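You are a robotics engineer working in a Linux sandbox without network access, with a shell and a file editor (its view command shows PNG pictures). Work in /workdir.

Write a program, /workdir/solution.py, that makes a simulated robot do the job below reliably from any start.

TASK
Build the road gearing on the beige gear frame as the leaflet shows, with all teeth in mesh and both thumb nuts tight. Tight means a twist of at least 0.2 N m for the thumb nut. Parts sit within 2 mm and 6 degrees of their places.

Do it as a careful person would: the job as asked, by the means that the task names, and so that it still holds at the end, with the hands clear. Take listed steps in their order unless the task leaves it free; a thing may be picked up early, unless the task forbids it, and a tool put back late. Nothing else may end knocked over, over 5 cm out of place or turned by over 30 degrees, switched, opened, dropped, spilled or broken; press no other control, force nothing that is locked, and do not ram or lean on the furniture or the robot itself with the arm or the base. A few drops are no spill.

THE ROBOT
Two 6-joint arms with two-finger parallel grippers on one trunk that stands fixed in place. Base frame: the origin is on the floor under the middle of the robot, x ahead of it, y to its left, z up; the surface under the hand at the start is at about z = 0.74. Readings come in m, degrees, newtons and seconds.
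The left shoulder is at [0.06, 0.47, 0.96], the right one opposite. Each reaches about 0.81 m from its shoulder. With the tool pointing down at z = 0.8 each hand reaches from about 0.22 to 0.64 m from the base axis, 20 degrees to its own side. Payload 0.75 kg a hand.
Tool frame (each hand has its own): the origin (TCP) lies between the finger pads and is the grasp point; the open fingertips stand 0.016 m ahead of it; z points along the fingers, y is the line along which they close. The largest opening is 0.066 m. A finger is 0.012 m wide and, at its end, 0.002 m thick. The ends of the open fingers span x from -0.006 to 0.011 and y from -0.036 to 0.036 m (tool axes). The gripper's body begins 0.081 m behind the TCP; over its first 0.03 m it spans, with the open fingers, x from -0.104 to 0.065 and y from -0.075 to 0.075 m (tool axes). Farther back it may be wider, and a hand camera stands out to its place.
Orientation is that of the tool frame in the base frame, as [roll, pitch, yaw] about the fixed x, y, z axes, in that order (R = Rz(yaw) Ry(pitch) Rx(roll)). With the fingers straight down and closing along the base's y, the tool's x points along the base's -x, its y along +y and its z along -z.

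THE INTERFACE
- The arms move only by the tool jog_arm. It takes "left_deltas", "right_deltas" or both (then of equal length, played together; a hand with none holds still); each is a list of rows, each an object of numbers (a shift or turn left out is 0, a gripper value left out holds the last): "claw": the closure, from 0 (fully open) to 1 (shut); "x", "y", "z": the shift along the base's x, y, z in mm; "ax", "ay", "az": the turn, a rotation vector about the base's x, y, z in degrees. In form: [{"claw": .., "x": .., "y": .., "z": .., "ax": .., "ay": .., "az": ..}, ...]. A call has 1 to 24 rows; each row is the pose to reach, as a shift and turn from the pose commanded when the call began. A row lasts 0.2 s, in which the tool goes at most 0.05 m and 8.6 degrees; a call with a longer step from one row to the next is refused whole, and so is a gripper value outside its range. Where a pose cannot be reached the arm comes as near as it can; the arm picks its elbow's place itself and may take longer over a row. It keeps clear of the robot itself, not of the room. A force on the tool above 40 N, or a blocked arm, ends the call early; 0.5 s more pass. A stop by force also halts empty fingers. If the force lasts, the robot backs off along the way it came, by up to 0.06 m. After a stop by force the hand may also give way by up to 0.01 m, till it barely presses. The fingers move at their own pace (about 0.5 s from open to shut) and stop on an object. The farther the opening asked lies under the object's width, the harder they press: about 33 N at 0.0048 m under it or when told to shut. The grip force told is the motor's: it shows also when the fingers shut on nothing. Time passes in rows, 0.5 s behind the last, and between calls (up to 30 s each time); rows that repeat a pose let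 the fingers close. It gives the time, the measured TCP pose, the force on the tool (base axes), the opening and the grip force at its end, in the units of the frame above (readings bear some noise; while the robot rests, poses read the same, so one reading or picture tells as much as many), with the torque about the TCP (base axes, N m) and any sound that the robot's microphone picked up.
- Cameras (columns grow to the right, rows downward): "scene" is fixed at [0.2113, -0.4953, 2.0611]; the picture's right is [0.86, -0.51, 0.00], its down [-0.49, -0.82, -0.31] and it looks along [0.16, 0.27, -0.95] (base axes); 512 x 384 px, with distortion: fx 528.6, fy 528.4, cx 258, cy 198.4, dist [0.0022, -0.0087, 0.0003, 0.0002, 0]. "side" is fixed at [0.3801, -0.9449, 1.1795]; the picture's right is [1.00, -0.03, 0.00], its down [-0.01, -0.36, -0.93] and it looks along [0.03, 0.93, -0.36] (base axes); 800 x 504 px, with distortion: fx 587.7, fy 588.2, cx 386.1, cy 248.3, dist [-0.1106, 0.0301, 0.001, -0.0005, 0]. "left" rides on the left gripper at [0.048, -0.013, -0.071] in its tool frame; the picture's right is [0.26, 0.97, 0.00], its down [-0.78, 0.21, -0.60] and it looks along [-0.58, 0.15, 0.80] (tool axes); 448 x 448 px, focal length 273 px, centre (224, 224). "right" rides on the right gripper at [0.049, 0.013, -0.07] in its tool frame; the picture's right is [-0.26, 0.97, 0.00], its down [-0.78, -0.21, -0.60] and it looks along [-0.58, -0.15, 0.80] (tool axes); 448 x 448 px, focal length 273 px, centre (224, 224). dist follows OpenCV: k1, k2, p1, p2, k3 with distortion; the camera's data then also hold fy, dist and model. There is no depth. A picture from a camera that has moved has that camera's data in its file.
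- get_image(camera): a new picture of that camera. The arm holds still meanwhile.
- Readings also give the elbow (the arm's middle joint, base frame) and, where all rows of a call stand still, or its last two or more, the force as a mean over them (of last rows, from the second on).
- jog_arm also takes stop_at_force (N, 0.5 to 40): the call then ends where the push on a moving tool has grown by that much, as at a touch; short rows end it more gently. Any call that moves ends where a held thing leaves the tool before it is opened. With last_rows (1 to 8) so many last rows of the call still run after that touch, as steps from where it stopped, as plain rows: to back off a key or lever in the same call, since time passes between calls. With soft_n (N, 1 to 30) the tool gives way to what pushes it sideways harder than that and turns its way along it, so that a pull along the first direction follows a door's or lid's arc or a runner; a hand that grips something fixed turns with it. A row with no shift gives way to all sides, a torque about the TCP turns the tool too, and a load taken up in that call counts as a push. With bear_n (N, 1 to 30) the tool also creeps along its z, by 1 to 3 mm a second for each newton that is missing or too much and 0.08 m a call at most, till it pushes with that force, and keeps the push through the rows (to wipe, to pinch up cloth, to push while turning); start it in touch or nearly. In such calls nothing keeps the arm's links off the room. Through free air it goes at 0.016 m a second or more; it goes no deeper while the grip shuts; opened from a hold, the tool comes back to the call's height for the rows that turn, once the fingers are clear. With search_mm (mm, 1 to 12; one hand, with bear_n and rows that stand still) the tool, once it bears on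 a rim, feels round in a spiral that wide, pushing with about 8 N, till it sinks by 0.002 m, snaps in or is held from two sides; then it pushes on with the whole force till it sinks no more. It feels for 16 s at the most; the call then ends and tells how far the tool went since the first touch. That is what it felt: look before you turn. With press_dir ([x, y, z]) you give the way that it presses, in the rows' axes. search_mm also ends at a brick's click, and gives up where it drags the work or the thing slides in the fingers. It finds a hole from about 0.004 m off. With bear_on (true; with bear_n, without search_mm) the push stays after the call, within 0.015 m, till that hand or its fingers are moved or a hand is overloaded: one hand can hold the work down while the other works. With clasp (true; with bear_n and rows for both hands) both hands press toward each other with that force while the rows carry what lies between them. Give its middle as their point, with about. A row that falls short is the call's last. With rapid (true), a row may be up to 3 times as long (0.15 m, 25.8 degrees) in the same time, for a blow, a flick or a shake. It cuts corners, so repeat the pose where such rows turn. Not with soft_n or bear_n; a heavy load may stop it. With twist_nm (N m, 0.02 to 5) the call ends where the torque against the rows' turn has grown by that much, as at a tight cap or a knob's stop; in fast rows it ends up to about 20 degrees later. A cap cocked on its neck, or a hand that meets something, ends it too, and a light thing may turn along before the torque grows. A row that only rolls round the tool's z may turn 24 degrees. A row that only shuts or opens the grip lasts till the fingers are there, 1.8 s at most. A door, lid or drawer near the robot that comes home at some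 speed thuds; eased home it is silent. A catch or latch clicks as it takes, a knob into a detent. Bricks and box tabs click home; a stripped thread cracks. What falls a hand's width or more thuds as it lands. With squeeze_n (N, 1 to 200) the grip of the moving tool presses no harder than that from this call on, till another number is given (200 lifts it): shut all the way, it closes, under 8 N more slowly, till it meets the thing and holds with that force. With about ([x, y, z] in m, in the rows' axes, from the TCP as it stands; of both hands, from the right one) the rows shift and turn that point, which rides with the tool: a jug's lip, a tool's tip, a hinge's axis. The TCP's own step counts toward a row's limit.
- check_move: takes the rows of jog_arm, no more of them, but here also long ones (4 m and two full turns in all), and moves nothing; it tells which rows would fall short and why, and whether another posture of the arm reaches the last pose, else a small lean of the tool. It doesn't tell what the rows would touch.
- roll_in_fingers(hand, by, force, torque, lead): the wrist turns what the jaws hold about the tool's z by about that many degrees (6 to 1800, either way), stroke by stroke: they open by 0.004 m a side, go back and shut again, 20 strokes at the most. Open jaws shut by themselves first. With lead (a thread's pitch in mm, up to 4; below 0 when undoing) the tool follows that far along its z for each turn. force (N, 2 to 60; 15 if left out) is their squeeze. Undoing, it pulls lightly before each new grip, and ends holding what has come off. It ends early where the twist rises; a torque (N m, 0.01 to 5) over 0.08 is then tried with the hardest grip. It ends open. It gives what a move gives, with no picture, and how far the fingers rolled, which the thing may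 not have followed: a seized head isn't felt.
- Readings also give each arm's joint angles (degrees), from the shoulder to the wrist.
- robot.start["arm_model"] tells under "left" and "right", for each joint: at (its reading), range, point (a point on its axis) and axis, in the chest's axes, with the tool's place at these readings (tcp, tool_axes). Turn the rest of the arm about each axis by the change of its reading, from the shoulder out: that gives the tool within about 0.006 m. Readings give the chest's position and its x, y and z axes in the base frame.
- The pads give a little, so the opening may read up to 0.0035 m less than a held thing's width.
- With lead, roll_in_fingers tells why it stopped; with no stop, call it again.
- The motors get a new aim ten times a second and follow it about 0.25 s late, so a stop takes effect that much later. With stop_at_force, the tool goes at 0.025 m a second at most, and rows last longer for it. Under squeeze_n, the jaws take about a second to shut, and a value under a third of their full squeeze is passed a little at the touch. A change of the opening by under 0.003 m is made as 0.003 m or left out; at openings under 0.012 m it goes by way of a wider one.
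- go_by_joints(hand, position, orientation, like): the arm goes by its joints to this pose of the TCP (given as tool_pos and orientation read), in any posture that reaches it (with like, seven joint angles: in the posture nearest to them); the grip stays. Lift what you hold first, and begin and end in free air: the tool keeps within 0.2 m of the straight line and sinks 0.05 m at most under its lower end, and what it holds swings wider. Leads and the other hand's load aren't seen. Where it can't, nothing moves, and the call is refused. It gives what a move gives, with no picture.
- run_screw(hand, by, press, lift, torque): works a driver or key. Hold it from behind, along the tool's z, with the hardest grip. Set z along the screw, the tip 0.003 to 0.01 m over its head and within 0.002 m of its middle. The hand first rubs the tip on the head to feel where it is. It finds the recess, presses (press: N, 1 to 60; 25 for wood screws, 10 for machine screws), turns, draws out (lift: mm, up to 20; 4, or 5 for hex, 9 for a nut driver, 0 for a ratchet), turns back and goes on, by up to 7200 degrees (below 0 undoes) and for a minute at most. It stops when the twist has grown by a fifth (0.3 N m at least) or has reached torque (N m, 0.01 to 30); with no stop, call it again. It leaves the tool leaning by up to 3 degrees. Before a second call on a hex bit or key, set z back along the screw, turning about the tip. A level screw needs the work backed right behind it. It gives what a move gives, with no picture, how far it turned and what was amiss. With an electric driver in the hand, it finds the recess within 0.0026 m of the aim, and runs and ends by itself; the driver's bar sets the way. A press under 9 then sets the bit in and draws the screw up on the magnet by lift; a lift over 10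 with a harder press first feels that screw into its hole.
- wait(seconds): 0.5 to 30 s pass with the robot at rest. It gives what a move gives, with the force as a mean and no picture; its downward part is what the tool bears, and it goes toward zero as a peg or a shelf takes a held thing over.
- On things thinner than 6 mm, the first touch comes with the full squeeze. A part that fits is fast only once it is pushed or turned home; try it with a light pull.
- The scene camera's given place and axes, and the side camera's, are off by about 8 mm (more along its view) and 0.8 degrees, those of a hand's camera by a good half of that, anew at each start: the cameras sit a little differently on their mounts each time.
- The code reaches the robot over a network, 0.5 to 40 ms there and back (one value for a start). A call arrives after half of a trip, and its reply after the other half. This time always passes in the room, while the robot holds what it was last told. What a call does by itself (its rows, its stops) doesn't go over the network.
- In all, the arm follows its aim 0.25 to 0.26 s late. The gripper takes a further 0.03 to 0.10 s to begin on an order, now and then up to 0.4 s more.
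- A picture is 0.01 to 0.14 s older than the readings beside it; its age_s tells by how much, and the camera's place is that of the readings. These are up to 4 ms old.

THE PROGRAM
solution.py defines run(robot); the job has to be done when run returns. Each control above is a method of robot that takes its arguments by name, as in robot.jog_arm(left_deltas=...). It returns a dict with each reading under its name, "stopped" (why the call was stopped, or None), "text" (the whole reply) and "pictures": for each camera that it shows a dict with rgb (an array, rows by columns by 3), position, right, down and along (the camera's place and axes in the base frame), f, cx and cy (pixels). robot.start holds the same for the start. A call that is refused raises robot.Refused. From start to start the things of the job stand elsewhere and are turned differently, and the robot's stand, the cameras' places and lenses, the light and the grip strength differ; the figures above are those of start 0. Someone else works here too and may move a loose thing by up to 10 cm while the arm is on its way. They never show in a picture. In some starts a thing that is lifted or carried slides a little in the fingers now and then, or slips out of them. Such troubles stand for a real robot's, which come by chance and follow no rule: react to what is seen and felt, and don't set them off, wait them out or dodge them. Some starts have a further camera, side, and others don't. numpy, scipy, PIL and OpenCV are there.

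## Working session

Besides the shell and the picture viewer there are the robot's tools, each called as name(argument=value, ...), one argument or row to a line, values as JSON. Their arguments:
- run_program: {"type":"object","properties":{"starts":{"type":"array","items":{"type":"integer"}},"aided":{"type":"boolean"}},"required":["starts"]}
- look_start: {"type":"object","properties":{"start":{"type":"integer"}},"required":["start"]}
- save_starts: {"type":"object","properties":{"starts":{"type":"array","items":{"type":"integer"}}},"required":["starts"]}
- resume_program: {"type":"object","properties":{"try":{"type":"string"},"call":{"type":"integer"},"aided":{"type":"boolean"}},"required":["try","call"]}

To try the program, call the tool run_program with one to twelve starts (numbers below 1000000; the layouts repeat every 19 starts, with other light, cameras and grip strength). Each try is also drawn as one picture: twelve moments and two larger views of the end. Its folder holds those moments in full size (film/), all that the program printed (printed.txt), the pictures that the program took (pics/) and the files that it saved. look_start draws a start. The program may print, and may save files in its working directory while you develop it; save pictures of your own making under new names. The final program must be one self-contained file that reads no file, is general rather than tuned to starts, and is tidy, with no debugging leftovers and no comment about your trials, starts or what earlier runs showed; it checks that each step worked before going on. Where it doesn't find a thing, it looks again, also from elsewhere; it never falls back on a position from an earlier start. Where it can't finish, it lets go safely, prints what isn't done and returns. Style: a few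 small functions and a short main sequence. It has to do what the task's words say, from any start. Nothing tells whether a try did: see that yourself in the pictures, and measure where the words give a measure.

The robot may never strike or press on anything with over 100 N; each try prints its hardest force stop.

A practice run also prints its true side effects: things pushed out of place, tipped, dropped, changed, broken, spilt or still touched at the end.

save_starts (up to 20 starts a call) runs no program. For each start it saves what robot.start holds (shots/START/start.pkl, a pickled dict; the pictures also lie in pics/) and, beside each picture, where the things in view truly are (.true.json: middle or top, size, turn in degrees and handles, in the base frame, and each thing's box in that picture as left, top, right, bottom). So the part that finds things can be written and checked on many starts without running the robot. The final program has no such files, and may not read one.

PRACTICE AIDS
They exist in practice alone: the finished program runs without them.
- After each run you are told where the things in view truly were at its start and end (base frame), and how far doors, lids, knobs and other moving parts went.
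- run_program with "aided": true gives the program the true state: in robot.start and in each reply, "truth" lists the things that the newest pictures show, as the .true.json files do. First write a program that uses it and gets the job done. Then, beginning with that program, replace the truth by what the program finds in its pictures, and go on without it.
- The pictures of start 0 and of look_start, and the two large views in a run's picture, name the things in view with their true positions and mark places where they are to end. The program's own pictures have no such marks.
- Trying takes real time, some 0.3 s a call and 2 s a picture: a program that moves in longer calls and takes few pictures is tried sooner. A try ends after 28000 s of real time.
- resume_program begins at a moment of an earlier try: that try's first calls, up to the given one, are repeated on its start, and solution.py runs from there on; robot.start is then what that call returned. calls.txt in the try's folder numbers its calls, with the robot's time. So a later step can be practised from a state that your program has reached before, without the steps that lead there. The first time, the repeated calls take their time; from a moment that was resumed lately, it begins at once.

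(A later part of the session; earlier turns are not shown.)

```bash
cd /workdir && ls -la src dev && wc -l src/*.py && cat src/a_geometry.py src/b_shapes.py src/c_belief.py
```

```text
dev:
total 500844
drwxr-xr-x  2 agent agent      4096 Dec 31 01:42 .
drwxr-xr-x 10 agent agent      4096 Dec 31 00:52 ..
-rw-r--r--  1 agent agent 151482564 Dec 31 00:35 all1.pkl
-rw-r--r--  1 agent agent 151487056 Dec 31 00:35 all2.pkl
-rw-r--r--  1 agent agent 151487105 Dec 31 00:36 all3.pkl
-rw-r--r--  1 agent agent      1632 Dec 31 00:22 base.py
-rwxr-xr-x  1 agent agent       174 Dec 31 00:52 build.sh
-rw-r--r--  1 agent agent       798 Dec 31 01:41 ckpt.py
-rw-r--r--  1 agent agent       481 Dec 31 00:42 collect1.py
-rw-r--r--  1 agent agent      1244 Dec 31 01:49 common.py
-rw-r--r--  1 agent agent      1220 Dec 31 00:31 ff3.py
-rw-r--r--  1 agent agent      6660 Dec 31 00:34 fitall.py
-rw-r--r--  1 agent agent       301 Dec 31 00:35 fitall2.py
-rw-r--r--  1 agent agent      1313 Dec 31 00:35 fitall3.py
-rw-r--r--  1 agent agent      1721 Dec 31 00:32 fitfinger.py
-rw-r--r--  1 agent agent      2741 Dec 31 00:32 fitfinger2.py
-rw-r--r--  1 agent agent      4911 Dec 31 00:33 fitframe.py
-rw-r--r--  1 agent agent  57994691 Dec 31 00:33 frame1.pkl
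-rw-r--r--  1 agent agent      1577 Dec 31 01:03 idp.py
-rw-r--r--  1 agent agent       462 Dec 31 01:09 idq.py
-rw-r--r--  1 agent agent      1303 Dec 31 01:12 idr.py
-rw-r--r--  1 agent agent       706 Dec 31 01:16 ids.py
-rw-r--r--  1 agent agent       889 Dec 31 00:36 kerr.py
-rw-r--r--  1 agent agent      1982 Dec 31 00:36 kerr2.py
-rw-r--r--  1 agent agent      3504 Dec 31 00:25 kin.py
-rw-r--r--  1 agent agent      1653 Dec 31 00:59 lagdata.py
-rw-r--r--  1 agent agent      6441 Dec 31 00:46 mounts.pkl
-rw-r--r--  1 agent agent      1323 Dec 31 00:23 ortho.py
-rw-r--r--  1 agent agent      1103 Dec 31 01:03 plot.py
-rw-r--r--  1 agent agent      1655 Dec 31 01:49 rec.py
-rw-r--r--  1 agent agent      4189 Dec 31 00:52 replay.py
-rw-r--r--  1 agent agent       345 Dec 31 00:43 sc1.py
-rw-r--r--  1 agent agent      1477 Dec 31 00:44 sc2.py
-rw-r--r--  1 agent agent      1150 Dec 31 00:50 sc3.py
-rw-r--r--  1 agent agent       683 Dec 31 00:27 show.py
-rw-r--r--  1 agent agent    204735 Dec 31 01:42 state.pkl
-rw-r--r--  1 agent agent       590 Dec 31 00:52 sv.py
-rw-r--r--  1 agent agent      4680 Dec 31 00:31 vis0.py
-rw-r--r--  1 agent agent       433 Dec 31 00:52 x1.py
-rw-r--r--  1 agent agent      2877 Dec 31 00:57 x2.py
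-rw-r--r--  1 agent agent      1602 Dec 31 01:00 x3.py
-rw-r--r--  1 agent agent      1509 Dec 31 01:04 x4.py
-rw-r--r--  1 agent agent      1194 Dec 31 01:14 x5.py
-rw-r--r--  1 agent agent      1469 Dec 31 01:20 x6.py
-rw-r--r--  1 agent agent      1963 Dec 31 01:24 x7.py
-rw-r--r--  1 agent agent      1722 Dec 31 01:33 x8.py
-rw-r--r--  1 agent agent      1271 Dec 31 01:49 x9.py

src:
total 88
drwxr-xr-x  2 agent agent 4096 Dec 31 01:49 .
drwxr-xr-x 10 agent agent 4096 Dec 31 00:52 ..
-rw-r--r--  1 agent agent 2810 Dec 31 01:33 a_geometry.py
-rw-r--r--  1 agent agent 7236 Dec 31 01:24 b_shapes.py
-rw-r--r--  1 agent agent 3549 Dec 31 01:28 c_belief.py
-rw-r--r--  1 agent agent 9247 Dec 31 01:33 d_arm.py
-rw-r--r--  1 agent agent 4152 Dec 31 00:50 e_scene.py
-rw-r--r--  1 agent agent 8366 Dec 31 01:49 f_sight.py
-rw-r--r--  1 agent agent 5392 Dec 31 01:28 g_bench.py
-rw-r--r--  1 agent agent 3596 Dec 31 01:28 h_moves.py
-rw-r--r--  1 agent agent 3523 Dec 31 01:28 i_grips.py
-rw-r--r--  1 agent agent 3580 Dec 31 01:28 j_handling.py
-rw-r--r--  1 agent agent 3339 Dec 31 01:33 k_fitting.py
-rw-r--r--  1 agent agent 1299 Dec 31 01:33 l_nuts.py
-rw-r--r--  1 agent agent 2586 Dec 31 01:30 m_steps.py
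   90 src/a_geometry.py
  155 src/b_shapes.py
   85 src/c_belief.py
  171 src/d_arm.py
   79 src/e_scene.py
  148 src/f_sight.py
  105 src/g_bench.py
   76 src/h_moves.py
   66 src/i_grips.py
   91 src/j_handling.py
   72 src/k_fitting.py
   25 src/l_nuts.py
   69 src/m_steps.py
 1232 total
"""Builds the road gearing: four gears and a spacer on the shafts, the bridge bar, two thumb nuts.

The scene camera tells roughly where things lie. The hand cameras fit the known outlines of the
parts to their pictures, and one Kalman filter turns these fits into the poses of the parts and
the errors of the arms. Lengths are in mm and angles in radians; poses are 4 x 4 matrices.
"""
from collections import namedtuple
from itertools import product

import cv2
import numpy as np
from numpy.linalg import inv, norm
from scipy.spatial.transform import Rotation

DEG = np.pi / 180
TABLE = 740.0
UP = np.array([0.0, 0.0, 1.0])


class Trouble(Exception):
    """A step that did not work."""


# ---------------------------------------------------------------- geometry

def rotation(vector):
    return cv2.Rodrigues(np.asarray(vector, float))[0]


def pose(place=(0, 0, 0), turn=(0, 0, 0)):
    """The pose with this origin and this rotation (a rotation vector or a matrix)."""
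    result = np.eye(4)
    result[:3, :3] = turn if np.ndim(turn) == 2 else rotation(turn)
    result[:3, 3] = place
    return result


def step(six):
    return pose(six[:3], six[3:])


def as_six(T):
    """Shift and rotation vector of a pose: the inverse of step."""
    sine = np.array([T[2, 1] - T[1, 2], T[0, 2] - T[2, 0], T[1, 0] - T[0, 1]]) / 2
    small = norm(sine) < 1e-3 and np.trace(T[:3, :3]) > 0
    return np.r_[T[:3, 3], sine if small else cv2.Rodrigues(T[:3, :3].copy())[0].ravel()]


def difference(goal, now):
    """Shift and turn, in the base's axes, that lead from one pose to the other."""
    return as_six(pose(goal[:3, 3] - now[:3, 3], goal[:3, :3] @ now[:3, :3].T))


def shifted(T, shift, turn=(0, 0, 0)):
    """The pose shifted, and turned about its own origin, in the base's axes."""
    return pose(T[:3, 3] + shift, rotation(turn) @ T[:3, :3])


def straight(start, goal, shift, turn):
    """Poses on the straight way to the goal, at most this shift and this turn apart."""
    change = difference(goal, start)
    count = int(max(norm(change[:3]) / shift, norm(change[3:]) / turn)) + 1
    return [shifted(start, share * change[:3], share * change[3:]) for share in np.arange(1, count) / count] + [goal]


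def carry(T, points):
    return points @ T[:3, :3].T + T[:3, 3]


def upright(place, yaw=0.0):
    return pose(place, yaw * UP)


def yaw_of(T):
    return np.arctan2(T[1, 0], T[0, 0])


def wrap(angle, period=2 * np.pi):
    return (angle + period / 2) % period - period / 2


def heading(angle):
    return np.stack([np.cos(angle), np.sin(angle), np.zeros_like(angle)], -1)


def leaning(place, azimuth, tilt):
    """A tool pose whose fingers point down, tilted toward the azimuth, and close level."""
    return pose(place, rotation(azimuth * UP) @ rotation([0, np.pi - tilt, 0]))


# ---------------------------------------------------------------- shapes
# An edge is a row of six numbers: a point on it and its direction there.

def arc(centre, radius, z, angles):
    return np.c_[np.r_[centre, z] + radius * heading(angles), heading(angles + np.pi / 2)]


def ring(centre, radius, z, count):
    return arc(centre, radius, z, np.arange(count) * 2 * np.pi / count)


def line(start, end, spacing):
    span = np.subtract(end, start)
    count = max(1, round(norm(span) / spacing))
    points = start + np.outer(np.arange(count) + 0.5, span) / count
    return np.c_[points, np.tile(span / norm(span), (count, 1))]


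def teeth(count, bottom, top):
    """Flanks, roots and tips of a gear of module 2.5, with a tooth on its x axis."""
    pitch = 1.25 * count
    tooth = [arc((0, 0), pitch - 3.05, top, np.array([np.pi / count]))]
    for side in (1, -1):
        tooth.append(line((pitch - 1, side * 2.0, top), (pitch + 2.3, side * 0.75, top), 1.7))
        tooth.append(line((pitch + 2.45, side * 0.65, bottom), (pitch + 2.45, side * 0.65, top), 10))
    tooth = np.vstack(tooth).reshape(-1, 3)
    return np.vstack([(tooth @ rotation(2 * np.pi * k / count * UP).T).reshape(-1, 6) for k in range(count)])


class Cylinder:
    def __init__(self, radius, bottom, top, centre=(0, 0), spacing=3.0):
        self.radius, self.bottom, self.top = radius, bottom, top
        self.centre, self.spacing = np.array(centre, float), spacing

    def outline(self, eye):
        """The two rims and the two sides that bound it as seen from the eye."""
        away = eye[:2] - self.centre
        toward = np.arctan2(away[1], away[0])
        spread = np.arccos(min(1, self.radius / norm(away)))
        count = round(2 * np.pi * self.radius / self.spacing)
        edges = [ring(self.centre, self.radius, self.top, count),
                 arc(self.centre, self.radius, self.bottom, toward + np.linspace(-1, 1, count // 3))]
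        for angle in (toward + spread, toward - spread):
            foot = np.r_[self.centre, 0] + self.radius * heading(angle)
            edges.append(line(foot + self.bottom * UP, foot + self.top * UP, self.spacing))
        return np.vstack(edges)

    def distance(self, points):
        side = norm(points[..., :2] - self.centre, axis=-1) - self.radius
        return solid_distance(np.stack([side, np.maximum(self.bottom - points[..., 2], points[..., 2] - self.top)]))

    def hides(self, points, rays):
        enter, leave = slab(points[:, 2], rays[:, 2], self.bottom, self.top)
        offset, flat = points[:, :2] - self.centre, rays[:, :2]
        nearest = np.clip(-(offset * flat).sum(1) / (flat ** 2).sum(1), enter, leave)
        return (enter < leave) & (norm(offset + nearest[:, None] * flat, axis=1) < self.radius - 0.25)


class Box:
    def __init__(self, low, high, spacing=8.0):
        self.low, self.high, self.spacing = np.array(low, float), np.array(high, float), spacing

    def outline(self, eye):
        """Each side's lower edge if it faces the eye, else its upper one, short of the corners."""
        edges = []
        for across, along in ((0, 1), (1, 0)):
            for bound, sign in ((self.low, -1), (self.high, 1)):
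                start, end = self.low.copy(), self.high.copy()
                start[across] = end[across] = bound[across]
                start[2] = end[2] = self.low[2] if sign * (eye - bound)[across] > 0 else self.high[2]
                start[along] += 5
                end[along] -= 5
                edges.append(line(start, end, min(self.spacing, norm(end - start) / 4)))
        return np.vstack(edges)

    def distance(self, points):
        return solid_distance(np.moveaxis(np.maximum(self.low - points, points - self.high), -1, 0))

    def hides(self, points, rays):
        enter, leave = slab(points, rays, self.low, self.high)
        return enter.max(1) < leave.min(1)


def slab(start, ray, low, high):
    """The part of a ray, from 0 to 1, that lies between two planes."""
    first, second = (low + 0.25 - start) / (ray + 1e-9), (high - 0.25 - start) / (ray + 1e-9)
    return np.maximum(np.minimum(first, second), 0), np.minimum(np.maximum(first, second), 1)


def solid_distance(beyond):
    """Signed distance to a solid, from how far a point lies beyond each pair of its faces."""
    return norm(np.maximum(beyond, 0), axis=0) + np.minimum(beyond.max(0), 0)


class Shape:
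    """A thing's solids, standing on z = 0; the plain ones and the marks give the edges to fit."""

    def __init__(self, plain=(), rough=(), marks=(), period=0.0):
        self.plain, self.solids, self.marks, self.period = list(plain), [*plain, *rough], list(marks), period

    def edges(self, eye):
        return np.vstack([solid.outline(eye) for solid in self.plain] + self.marks)


def gear(rims, hub, height, marks=()):
    """A gear with rims of (teeth, bottom, top) and a hub of this radius and height above them."""
    return Shape([Cylinder(hub, rims[-1][2], height)],
                 [Cylinder(1.25 * count + 2.5, bottom, top) for count, bottom, top in rims],
                 [ring((0, 0), 5.2, height, 16), *(teeth(*rim) for rim in rims), *marks],
                 2 * np.pi / np.gcd.reduce([rim[0] for rim in rims]))


SHAFTS = (80.75, 37.75, -22.75, -80.75)
PLATE, SEAT, SHOULDER, PIN_TOP, STUD_TOP = 25.9, 28.0, 66.0, 73.9, 88.9
TIPS = (STUD_TOP, PIN_TOP, PIN_TOP, STUD_TOP)
SHAPES = {
    "frame": Shape([Box((-54.3, -136.4, 20.5), (54.3, 112.7, PLATE))]
                   + [Cylinder(4.9, SEAT, SHOULDER, (0, y), 4) for y in SHAFTS]
                   + [Cylinder(2.92, SHOULDER, tip, (0, y), 4) for y, tip in zip(SHAFTS, TIPS)],
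                   [Box((-54, -155, 0), (54, 131, 8)), Box((-54, -136, 0), (54, 112, 2))],
                   [ring((0, y), 7.9, PLATE + 0.7, 12) for y in SHAFTS]
                   + [line((-48, y, 3), (48, y, 3), 10) for y in (-155.1, 131.2)]),
    "crank pinion": gear([(14, 0, 9.6)], 10.4, 37.8),
    "idler gear": gear([(20, 0, 9.6)], 10.4, 37.8),
    "double gear": gear([(28, 0, 9.6), (12, 9.6, 24.5)], 9.25, 37.8),
    "shaft spacer": Shape([Cylinder(10.95, 0, 13.7)], marks=[ring((0, 0), 5.15, 13.7, 16)]),
    "final wheel": gear([(34, 0, 9.4)], 12.8, 23.6, [ring((0, 0), 33.4, 9.4, 40)]),
    "bridge bar": Shape([Box((-10.95, -92.75, 0), (10.95, 92.75, 7.9), 6)],
                        marks=[ring((0, y), 3.5, 7.9, 12) for y in SHAFTS]),
    "thumb nut": Shape([Cylinder(13.27, 3.8, 12.9)], [Cylinder(7, 0, 4)], [ring((0, 0), 3.0, 12.9, 12)]),
}


def finger_corners(gap, side):
    """The corners of one finger's hull, in the tool's axes."""
    return np.array([(x, side * (gap / 2 + y), z) for z, xs, ys in (
        (16, (-1.1, 8.7), (0, 2)), (-30, (-17.5, 18.2), (4.5, 21.6)), (-60, (-29, 36), (7.5, 31)))
        for x in xs for y in ys])


class Fingers:
    """The edges of the fingers that their own camera sees, in the tool's axes."""
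    period = 0.0

    def __init__(self, arm):
        self.arm = arm

    def edges(self, eye):
        edges = []
        for side in (1, -1):
            corner = finger_corners(self.arm.gap, side)
            edges += [line(corner[a], corner[b], 2) for a, b in ((3, 7), (0, 4), (0, 2))]
        return np.vstack(edges)


# ---------------------------------------------------------------- what is known

class Belief:
    """A Kalman filter over the errors of the arms and cameras and the poses of the things."""

    def __init__(self):
        self.mean, self.spread = np.zeros(0), np.zeros((0, 0))

    def add(self, sigmas):
        """Makes room for more unknowns and returns their indices."""
        slots = len(self.mean) + np.arange(len(sigmas))
        self.mean = np.r_[self.mean, np.zeros(len(sigmas))]
        self.spread = np.pad(self.spread, (0, len(sigmas)))
        self.loosen(slots, sigmas)
        return slots

    def loosen(self, slots, sigmas):
        self.spread[slots, slots] += np.square(sigmas)

    def slope(self, measure, slots):
        """How the pose that measure() gives changes, in its own axes, with these unknowns."""
        back, result = inv(measure()), np.zeros((6, len(self.mean)))
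        for slot in slots:
            self.mean[slot] += 1e-5
            result[:, slot] = as_six(back @ measure()) / 1e-5
            self.mean[slot] -= 1e-5
        return result

    def rewrite(self, slots, rows, sigmas):
        """Makes these unknowns' errors the given mixtures of all errors, plus new noise."""
        change = np.eye(len(self.mean))
        change[slots] = rows
        self.spread = change @ self.spread @ change.T
        self.loosen(slots, sigmas)

    def update(self, measure, slots, fitted, weight, pull):
        """Takes in a fit whose cost, for a small step s from the fitted pose, is s'Ws - 2 s'pull."""
        before = self.mean.copy()
        for _ in range(3):
            slope = self.slope(measure, slots)
            miss = as_six(inv(fitted) @ measure()) + slope @ (before - self.mean)
            gain = self.spread @ slope.T @ inv(np.eye(6) + weight @ slope @ self.spread @ slope.T)
            self.mean = before + gain @ (pull - weight @ miss)
        self.spread = self.spread - gain @ weight @ slope @ self.spread
        self.spread = (self.spread + self.spread.T) / 2


class Thing:
    """A shape with an uncertain pose: in the room, in a hand or on another thing."""

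    def __init__(self, belief, name, shape, holder=None):
        self.belief, self.name, self.shape, self.holder = belief, name, shape, holder
        self.own, self.anchor, self.state = belief.add(np.zeros(6)), np.eye(4), "unseen"

    @property
    def slots(self):
        return np.r_[self.own, self.holder.slots] if self.holder else self.own

    @property
    def local(self):
        return self.anchor @ step(self.belief.mean[self.own])

    @property
    def pose(self):
        return self.holder.pose @ self.local if self.holder else self.local

    def set(self, local, sigmas, holder=None, slope=0.0):
        """Gives it a new pose in the room or on a holder; slope ties the pose's error to the others."""
        self.anchor, self.holder = local, holder
        self.belief.mean[self.own] = 0
        self.belief.rewrite(self.own, slope, sigmas)

    def hand_to(self, holder, sigmas):
        """Passes it, where it is, to a holder or (with None) to the room."""
        def local():
            return inv(holder.pose) @ self.pose if holder else self.pose
        slots = np.r_[self.slots, holder.slots] if holder else self.slots
        self.set(local(), sigmas, holder, self.belief.slope(local, np.unique(slots)))


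def six(shift, turn):
    """Six sigmas from shifts (mm) and turns (degrees), each one number or three."""
    return np.r_[np.broadcast_to(shift, 3), np.broadcast_to(turn, 3) * DEG]
```

```bash
cd /workdir && cat src/d_arm.py src/g_bench.py src/h_moves.py
```

```text
# ---------------------------------------------------------------- the arms

JOINTS = [0, 1, 3, 4, 5, 6]
OPEN_GAP = 66.1
SLACK = six(0.5, 0.17)
FRICTION = np.array([0.3, 0.24, 0.26, 0.15, 0.15, 0.25])
# Mass (kg), first joint behind which it lies, and the two points of the chain that it lies between.
LINKS = ((0.8, 1, 2), (0.35, 2, 3), (0.5, 3, 4), (0.6, 4, 6))


class Arm:
    """One arm: its readings, a model of where its hand truly is, and its moves."""

    def __init__(self, robot, belief, side):
        self.robot, self.belief, self.side = robot, belief, side
        self.outward = 1 if side == "left" else -1
        model = robot.start["arm_model"][side]
        chest = 1000 * np.array(robot.start["chest position"])
        self.zero, self.limits = (np.radians(model[key])[JOINTS] for key in ("at", "range"))
        self.points = chest + 1000 * np.array(model["point"])[JOINTS]
        self.axes = np.array([axis / norm(axis) for axis in np.array(model["axis"])[JOINTS]])
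        self.end = pose(chest + 1000 * np.array(model["tcp"]),
                        Rotation.from_matrix(np.transpose(model["tool_axes"])).as_matrix())
        self.shoulder = pose(self.points[1])
        self.offsets, self.sags = belief.add(np.full(6, 2.2 * DEG)), belief.add(np.full(6, 0.15 * DEG))
        self.base, self.slack = belief.add(six(3, 0.7)), belief.add(SLACK)
        self.slots = np.r_[self.offsets, self.sags, self.base, self.slack]
        self.q = self.zero
        self.read(robot.start)
        picture = robot.start["pictures"][side]
        axes = Rotation.from_matrix(np.c_[picture["right"], picture["down"], picture["along"]]).as_matrix()
        self.lens = Thing(belief, side + " camera", None, self)
        self.lens.set(inv(self.chain(self.q)[0]) @ pose(1000 * picture["position"], axes), six(4.5, 0.45), self)
        self.fingers = Thing(belief, side + " fingers", Fingers(self), self)
        self.command, self.held, self.calibrated = self.chain(self.q)[0], None, False

    def read(self, reply):
        """Takes in a reply. The model's slack is forgotten as far as the arm has moved."""
        before = self.q
        turn = Rotation.from_euler("xyz", reply[self.side + "_orientation"], degrees=True).as_matrix()
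        told = pose(1000 * np.array(reply[self.side + "_tool_pos"]), turn)
        self.q = self.solve(told, np.radians(reply[self.side + "_joint angles"])[JOINTS])[0]
        self.load = self.weight(self.q)
        self.gap = 1000 * reply[self.side + "_finger_gap"]
        self.reply = reply
        kept = 0.98 * np.exp(-abs(self.q - before).max() / (25 * DEG))
        self.belief.mean[self.slack] *= kept
        self.belief.rewrite(self.slack, kept * np.eye(len(self.belief.mean))[self.slack], SLACK * np.sqrt(1 - kept ** 2))

    def chain(self, q):
        """The tool's pose as the motors tell it, with the joints' axes and points on them."""
        T, axes, points = np.eye(4), [], []
        for axis, point, angle in zip(self.axes, self.points, q - self.zero):
            axes.append(T[:3, :3] @ axis)
            points.append(carry(T, point))
            turn = rotation(axis * angle)
            T = T @ pose(point - turn @ point, turn)
        return T @ self.end, np.array(axes), np.array(points)

    def solve(self, goal, q):
        """The joint angles near q for a pose as the motors tell it, and whether they reach it."""
        for _ in range(30):
            T, axes, points = self.chain(q)
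            miss = difference(goal, T) / [200, 200, 200, 1, 1, 1]
            if norm(miss) < 1e-5:
                return q, True
            slope = np.c_[np.cross(axes, T[:3, 3] - points) / 200, axes].T
            change = np.linalg.solve(slope.T @ slope + 1e-4 * np.eye(6), slope.T @ miss)
            q = q + change * min(1, 0.4 / abs(change).max())
        return q, False

    def weight(self, q):
        """The torque (N m) that the arm's own weight puts on each joint."""
        T, axes, points = self.chain(q)
        points = np.vstack([points, T[:3, 3]])
        torques = np.zeros(6)
        for mass, first, last in LINKS:
            count = first + 1 if last < 6 else 6
            levers = (points[first] + points[last]) / 2 - points[:count]
            torques[:count] += (axes[:count] * np.cross(levers, -UP)).sum(1) * mass * 0.00981
        return torques

    def tool(self, q=None):
        """Where the tool truly is, now or at these readings."""
        q, load = (self.q, self.load) if q is None else (q, self.weight(q))
        error = self.belief.mean
        bent = self.chain(q + error[self.offsets] + error[self.sags] * load)[0]
        return self.shoulder @ step(error[self.base]) @ inv(self.shoulder) @ bent @ step(error[self.slack])

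    pose = property(tool)

    def joints(self, goal, near=None):
        """The readings at which the tool truly has this pose; None if it is not well within reach."""
        error = self.belief.mean
        if near is None:
            away = goal[:3, 3] - self.points[1]
            near = np.array([-self.outward * np.arctan2(away[1], away[0]), 0.4, 1.4, 0, 0.9, 0])
        goal = self.shoulder @ inv(step(error[self.base])) @ inv(self.shoulder) @ goal @ inv(step(error[self.slack]))
        q, reached = self.solve(goal, near)
        q = q - error[self.offsets] - error[self.sags] * self.weight(q)
        return q if reached and self.margin(q) > 0 else None

    def reach(self, goal, near=None):
        """The readings for a pose that has to be reached."""
        q = self.joints(goal, near)
        if q is None:
            raise Trouble(f"the {self.side} arm cannot reach where it has to")
        return q

    def margin(self, q):
        """How far the joints are from their ends, from a straight elbow and from a straight wrist."""
        return min((q - self.limits[:, 0]).min() - DEG, (self.limits[:, 1] - q).min() - DEG, q[2] - 10 * DEG, q[4] - 8 * DEG)

    def jog(self, commands, claw=None, **options):
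        """Commands these poses, as the motors tell them, one to a row unless they lie too far apart."""
        commands = [between for pair in zip([self.command, *commands], commands) for between in straight(*pair, 48, 8.3 * DEG)]
        for first in range(0, len(commands), 24):
            rows = []
            for command in commands[first:first + 24]:
                change = np.round(difference(command, self.command) / six(1, 1), 4)
                rows.append(dict(zip(("x", "y", "z", "ax", "ay", "az"), change.tolist())))
                if claw is not None:
                    rows[-1]["claw"] = claw
            self.read(self.robot.jog_arm(**{self.side + "_deltas": rows}, **options))
            self.command = command
            if self.reply["stopped"]:
                self.command = self.chain(self.q)[0]
                raise Trouble(f"the {self.side} arm was stopped: {self.reply['stopped']}")

    def lead(self, q, way):
        """How far each joint's aim must lead it, against weight and friction, to turn it this way."""
        load = self.weight(q)
        return (np.clip(way / (0.2 * DEG), -1, 1) * (FRICTION + 0.075 * abs(load)) - 0.175 * load) * DEG

    def follow(self, path, pace=35, **options):
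        """Moves through these readings, by at most pace mm to a row."""
        commands = []
        for start, end in zip([self.q, *path], path):
            first, last = (q + self.lead(q, end - start) for q in (start, end))
            between = [self.chain(q)[0] for q in np.linspace(first, last, 6)]
            steps = np.array([difference(a, b) for a, b in zip(between, between[1:])])
            length = 5 * max(norm(steps[:, :3], axis=1).max(), 300 * norm(steps[:, 3:], axis=1).max())
            commands += [self.chain(q)[0] for q in np.linspace(first, last, int(length / pace) + 2)[bool(commands):]]
        self.jog(commands, **options)

    def move(self, goal, pace=20, **options):
        """Takes the tool to this pose along a straight line."""
        path = [self.q]
        for between in straight(self.pose, goal, 25, 10 * DEG):
            path.append(self.reach(between, path[-1]))
        self.follow(path[1:], pace, **options)

    def settle(self, goal, within=0.9, tries=5):
        """Comes down to this pose from above and aside, so that each joint turns one way, till it is that near."""
        aside, bias = 26 * UP + 11 * heading(bearing(self, goal[:3, 3]) + np.pi / 2), np.zeros(3)
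        for _ in range(tries):
            self.follow([self.reach(shifted(goal, aside)), self.reach(shifted(goal, bias))], 9)
            miss = goal[:3, 3] - self.tool()[:3, 3]
            if norm(miss * (1, 1, 0.4)) < within:
                break
            bias += 0.5 * miss

    def sync(self):
        """Gives the present command anew as an absolute one."""
        aim = self.solve(self.command, self.q)[0]
        self.read(self.robot.go_by_joints(
            hand=self.side, position=(self.command[:3, 3] / 1000).tolist(), like=np.degrees(np.insert(aim, 2, 0)).tolist(),
            orientation=Rotation.from_matrix(self.command[:3, :3]).as_euler("xyz", degrees=True).tolist()))

    def open(self, gap=OPEN_GAP, **options):
        self.jog([self.command], claw=float(np.clip(1 - gap / OPEN_GAP, 0, 1)), **options)
# ---------------------------------------------------------------- the bench

BAR_REST = Shape([], [Box((-23, -76, 0), (23, 76, 5))] + [Box((-23, y - 6, 0), (23, y + 6, 18)) for y in (-58, 58)])
LEAFLET = Shape([], [Box((0, -250, -20), (200, 250, 310))])
STAND = Shape([], [Box((-400, -900, -100), (195, 900, 115))])
FLOOR = Shape([], [Box((-900, -1500, -50), (1500, 1500, 0))])


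def finger_points(gap):
    """Points on the fingers, in the tool's axes."""
    points = []
    for side in (1, -1):
        corner = finger_corners(gap, side).reshape(3, 4, 3)
        corner = np.concatenate([corner, (corner + corner[:, [2, 0, 3, 1]]) / 2], 1)
        points += [*np.linspace(corner[0], corner[1], 10), *np.linspace(corner[1], corner[2], 4)]
    return np.vstack(points)


# Points on the camera, on the near end of the gripper and on its motor, in the tool's axes.
HAND_POINTS = np.vstack([np.stack(np.meshgrid(*block), -1).reshape(-1, 3) for block in (
    ((44, 56, 68), (-26, -13, 0, 13, 26), (-68, -80, -92)),
    ((-30, 0, 30), np.linspace(-75, 75, 7), -81),
    ((-106, -70), (-25, 0, 25), (-81, -120)))])


class Bench:
    """The robot and all that it knows of the things before it."""

    def __init__(self, robot):
        self.robot, self.belief = robot, Belief()
        self.arms = [Arm(robot, self.belief, side) for side in ("left", "right")]
        self.scene = self.belief.add([15, 15, DEG, 0.012])
        self.things = [Thing(self.belief, name, SHAPES[name]) for name in [*LOOKS, "thumb nut"]]
        self.frame, self.bar = self.things[:2]
        self.fixtures = {"table": (FLOOR, upright(TABLE * UP)), "stand": (STAND, upright(TABLE * UP))}

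    def named(self, name, state):
        return [thing for thing in self.things if (thing.name, thing.state) == (name, state)]

    def known(self):
        return [thing for thing in self.things if thing.state != "unseen"]

    def from_scene(self, place, yaw, height=0.0):
        """The pose for a place that the scene camera gives, and how it depends on that camera's errors."""
        x, y = place - (450, 0)
        mixture = np.array([[1, 0, -y, x], [0, 1, x, y], [0, 0, 1, 0]])
        error = mixture @ self.belief.mean[self.scene]
        found = upright(np.r_[place - error[:2], TABLE + height], yaw - error[2])
        slope = np.zeros((6, len(self.belief.mean)))
        slope[:2, self.scene], slope[5, self.scene] = -found[:2, :2].T @ mixture[:2], -mixture[2]
        return found, slope

    def survey(self):
        """Finds the frame, once, and every loose part in a picture of the scene camera."""
        picture = self.robot.get_image(camera="scene")["pictures"]["scene"]
        views, bonus = {}, np.zeros_like(GRID_X)
        for thing in self.things:
            colour, height, sizes, turns = LOOKS[thing.name]
            if thing.state in ("unseen", "lying"):
                if height not in views:
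                    views[height] = top_view(picture, height)
                score, place, yaw = best_patch(views[height], colour, sizes, turns, bonus)
                thing.state = "lying" if score > 0.42 else "unseen"
                if thing.state == "lying":
                    self.note(thing, place, yaw, picture)
                    bonus[footprint(GRID_X - place[0], GRID_Y - place[1], sizes, yaw) < 4] = -9
            if thing is self.frame:
                if thing.state == "unseen":
                    return
                x, y = GRID_X - self.frame_patch[0], GRID_Y - self.frame_patch[1]
                bonus -= 9 * (footprint(x, y, sizes, 0) < 0) + np.maximum(np.hypot(x, y) - 450, 0) / 150

    def note(self, thing, place, yaw, picture):
        """Takes in where the scene camera shows a thing."""
        found, slope = self.from_scene(place, yaw, 18 * (thing is self.bar))
        if thing is self.frame:
            thing.set(found @ pose((0, 11.85, 0)), six((3, 3, 0.1), (0.02, 0.02, 1)), slope=slope)
            thing.state, self.frame_patch = "fitted", place
            foot = self.from_scene(*leaflet_foot(top_view(picture, 0)["table"], place))[0]
            self.fixtures["leaflet"] = (LEAFLET, foot @ pose((-4, 0, 0), (0, 20 * DEG, 0)))
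        elif thing is self.bar:
            thing.set(found, six((3, 3, 0.4), (0.2, 0.3, 2)), slope=slope)
        else:
            thing.set(found, six((3, 3, 0.3), (0.3, 0.3, 1 + thing.shape.period / DEG / 2)), slope=slope)
        if thing is self.bar:
            self.fixtures["rest"] = (BAR_REST, shifted(found, -18 * UP))

    def obstacles(self, but=()):
        """The shapes that stand in the room, each with the way from the room into its own axes."""
        standing = [(thing.shape, thing.pose) for thing in self.known() if thing.state != "held" and thing not in but]
        standing += [fixture for name, fixture in self.fixtures.items() if name not in but]
        return [(shape, inv(place)) for shape, place in standing]

    def look(self, arm, *wanted):
        """Fits these things to a new picture of the arm's camera; tells whether each was found."""
        view = View(arm)
        return [track(view, thing, self.known()) for thing in wanted]


def clearance(points, obstacles):
    """The least distance of these points from the obstacles."""
    return min(solid.distance(local).min() for shape, into in obstacles
               for local in [carry(into, points)] for solid in shape.solids)


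# ---------------------------------------------------------------- getting about

def hull_points(shape):
    return np.vstack([solid.outline(np.array([1e3, 1e3, 1e3]))[::2, :3] for solid in shape.solids])


def moving_points(arm):
    """Points on the hand and on what it holds, in the tool's axes."""
    held = [carry(arm.held.local, hull_points(arm.held.shape))] if arm.held else []
    return np.vstack([finger_points(arm.gap), HAND_POINTS, *held])


def travel(bench, arm, goal):
    """Goes to these readings by the joints, as high as it takes to keep clear of everything."""
    points, obstacles = moving_points(arm), bench.obstacles()

    def room(q):
        return clearance(carry(arm.tool(q), points), obstacles)
    needed, best = min(30, 0.8 * room(arm.q), 0.8 * room(goal)), (-np.inf, None)
    for first, second in sorted(np.ndindex(5, 5), key=sum):
        corners = [q - [0, 6 * DEG * lift, 0, 0, 0, 0] for q, lift in ((arm.q, first), (goal, second))]
        least = min(room(q) - min(30, needed + 100 * min(share, 1 - share))
                    for share, q in zip(np.linspace(0, 1, 25), np.linspace(*corners, 25)))
        if least > best[0]:
            best = (least, corners[not first:1 + bool(second)])
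        if least >= 0:
            break
    arm.follow(best[1] + [goal])


def bearing(arm, point):
    """The azimuth of a point as seen from the arm's shoulder."""
    away = point - arm.shoulder[:3, 3]
    return np.arctan2(away[1], away[0])


def park(bench, arm):
    """Takes the arm out to its side, where it hides nothing from the scene camera."""
    azimuth = 35 * DEG * arm.outward
    goal = arm.joints(leaning(arm.shoulder[:3, 3] + 260 * heading(azimuth) + 70 * UP, azimuth, 0))
    if abs(goal - arm.q).max() > 8 * DEG:
        travel(bench, arm, goal)
        arm.sync()


def go_to_view(bench, arm, point, distance, swing=0, tilt=0, ray=30, room=25):
    """Puts the camera at about this distance from a point, which then lies on the ray (degrees off the fingers)."""
    points, obstacles = moving_points(arm), bench.obstacles()
    toward = np.array([-np.sin(ray * DEG), 0.1 * arm.outward, np.cos(ray * DEG)])
    for more, farther in sorted(np.ndindex(6, 5), key=sum):
        tool = leaning(point, bearing(arm, point) + swing * DEG, (tilt + 7 * more) * DEG)
        tool = tool @ pose(-arm.lens.local[:3, 3] - (distance + 25 * farther) * toward)
        q = arm.joints(tool)
        if q is not None and arm.margin(q) > 3 * DEG and clearance(carry(tool, points), obstacles) > room:
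            travel(bench, arm, q)
            return True
    return False


def calibrate(bench, arm):
    """Learns where the camera sits from the fingers, and the arm's errors from views of the frame."""
    middle, fingers, frames = carry(bench.frame.pose, 40 * UP), 0, 0
    for distance, swing, tilt, ray in ((280, 0, 20, 18), (210, -30, 15, 30), (190, 30, 30, 22), (200, 0, 0, 42),
                                       (330, 20, 15, 15), (330, -20, 15, 15), (250, 0, 30, 12)):
        if (frames < 4 or fingers < 3) and go_to_view(bench, arm, middle, distance, swing, tilt, ray, 25 if frames else 60):
            for gap in (52, 40) if fingers < 3 else ():
                arm.open(gap)
                fingers += bench.look(arm, arm.fingers)[0]
            arm.open()
            found = bench.look(arm, arm.fingers, bench.frame)
            fingers, frames = fingers + found[0], frames + found[1]
    if frames < 2 or fingers < 2:
        raise Trouble(f"the {arm.side} camera does not find the frame or its own fingers")
    arm.calibrated = True
```

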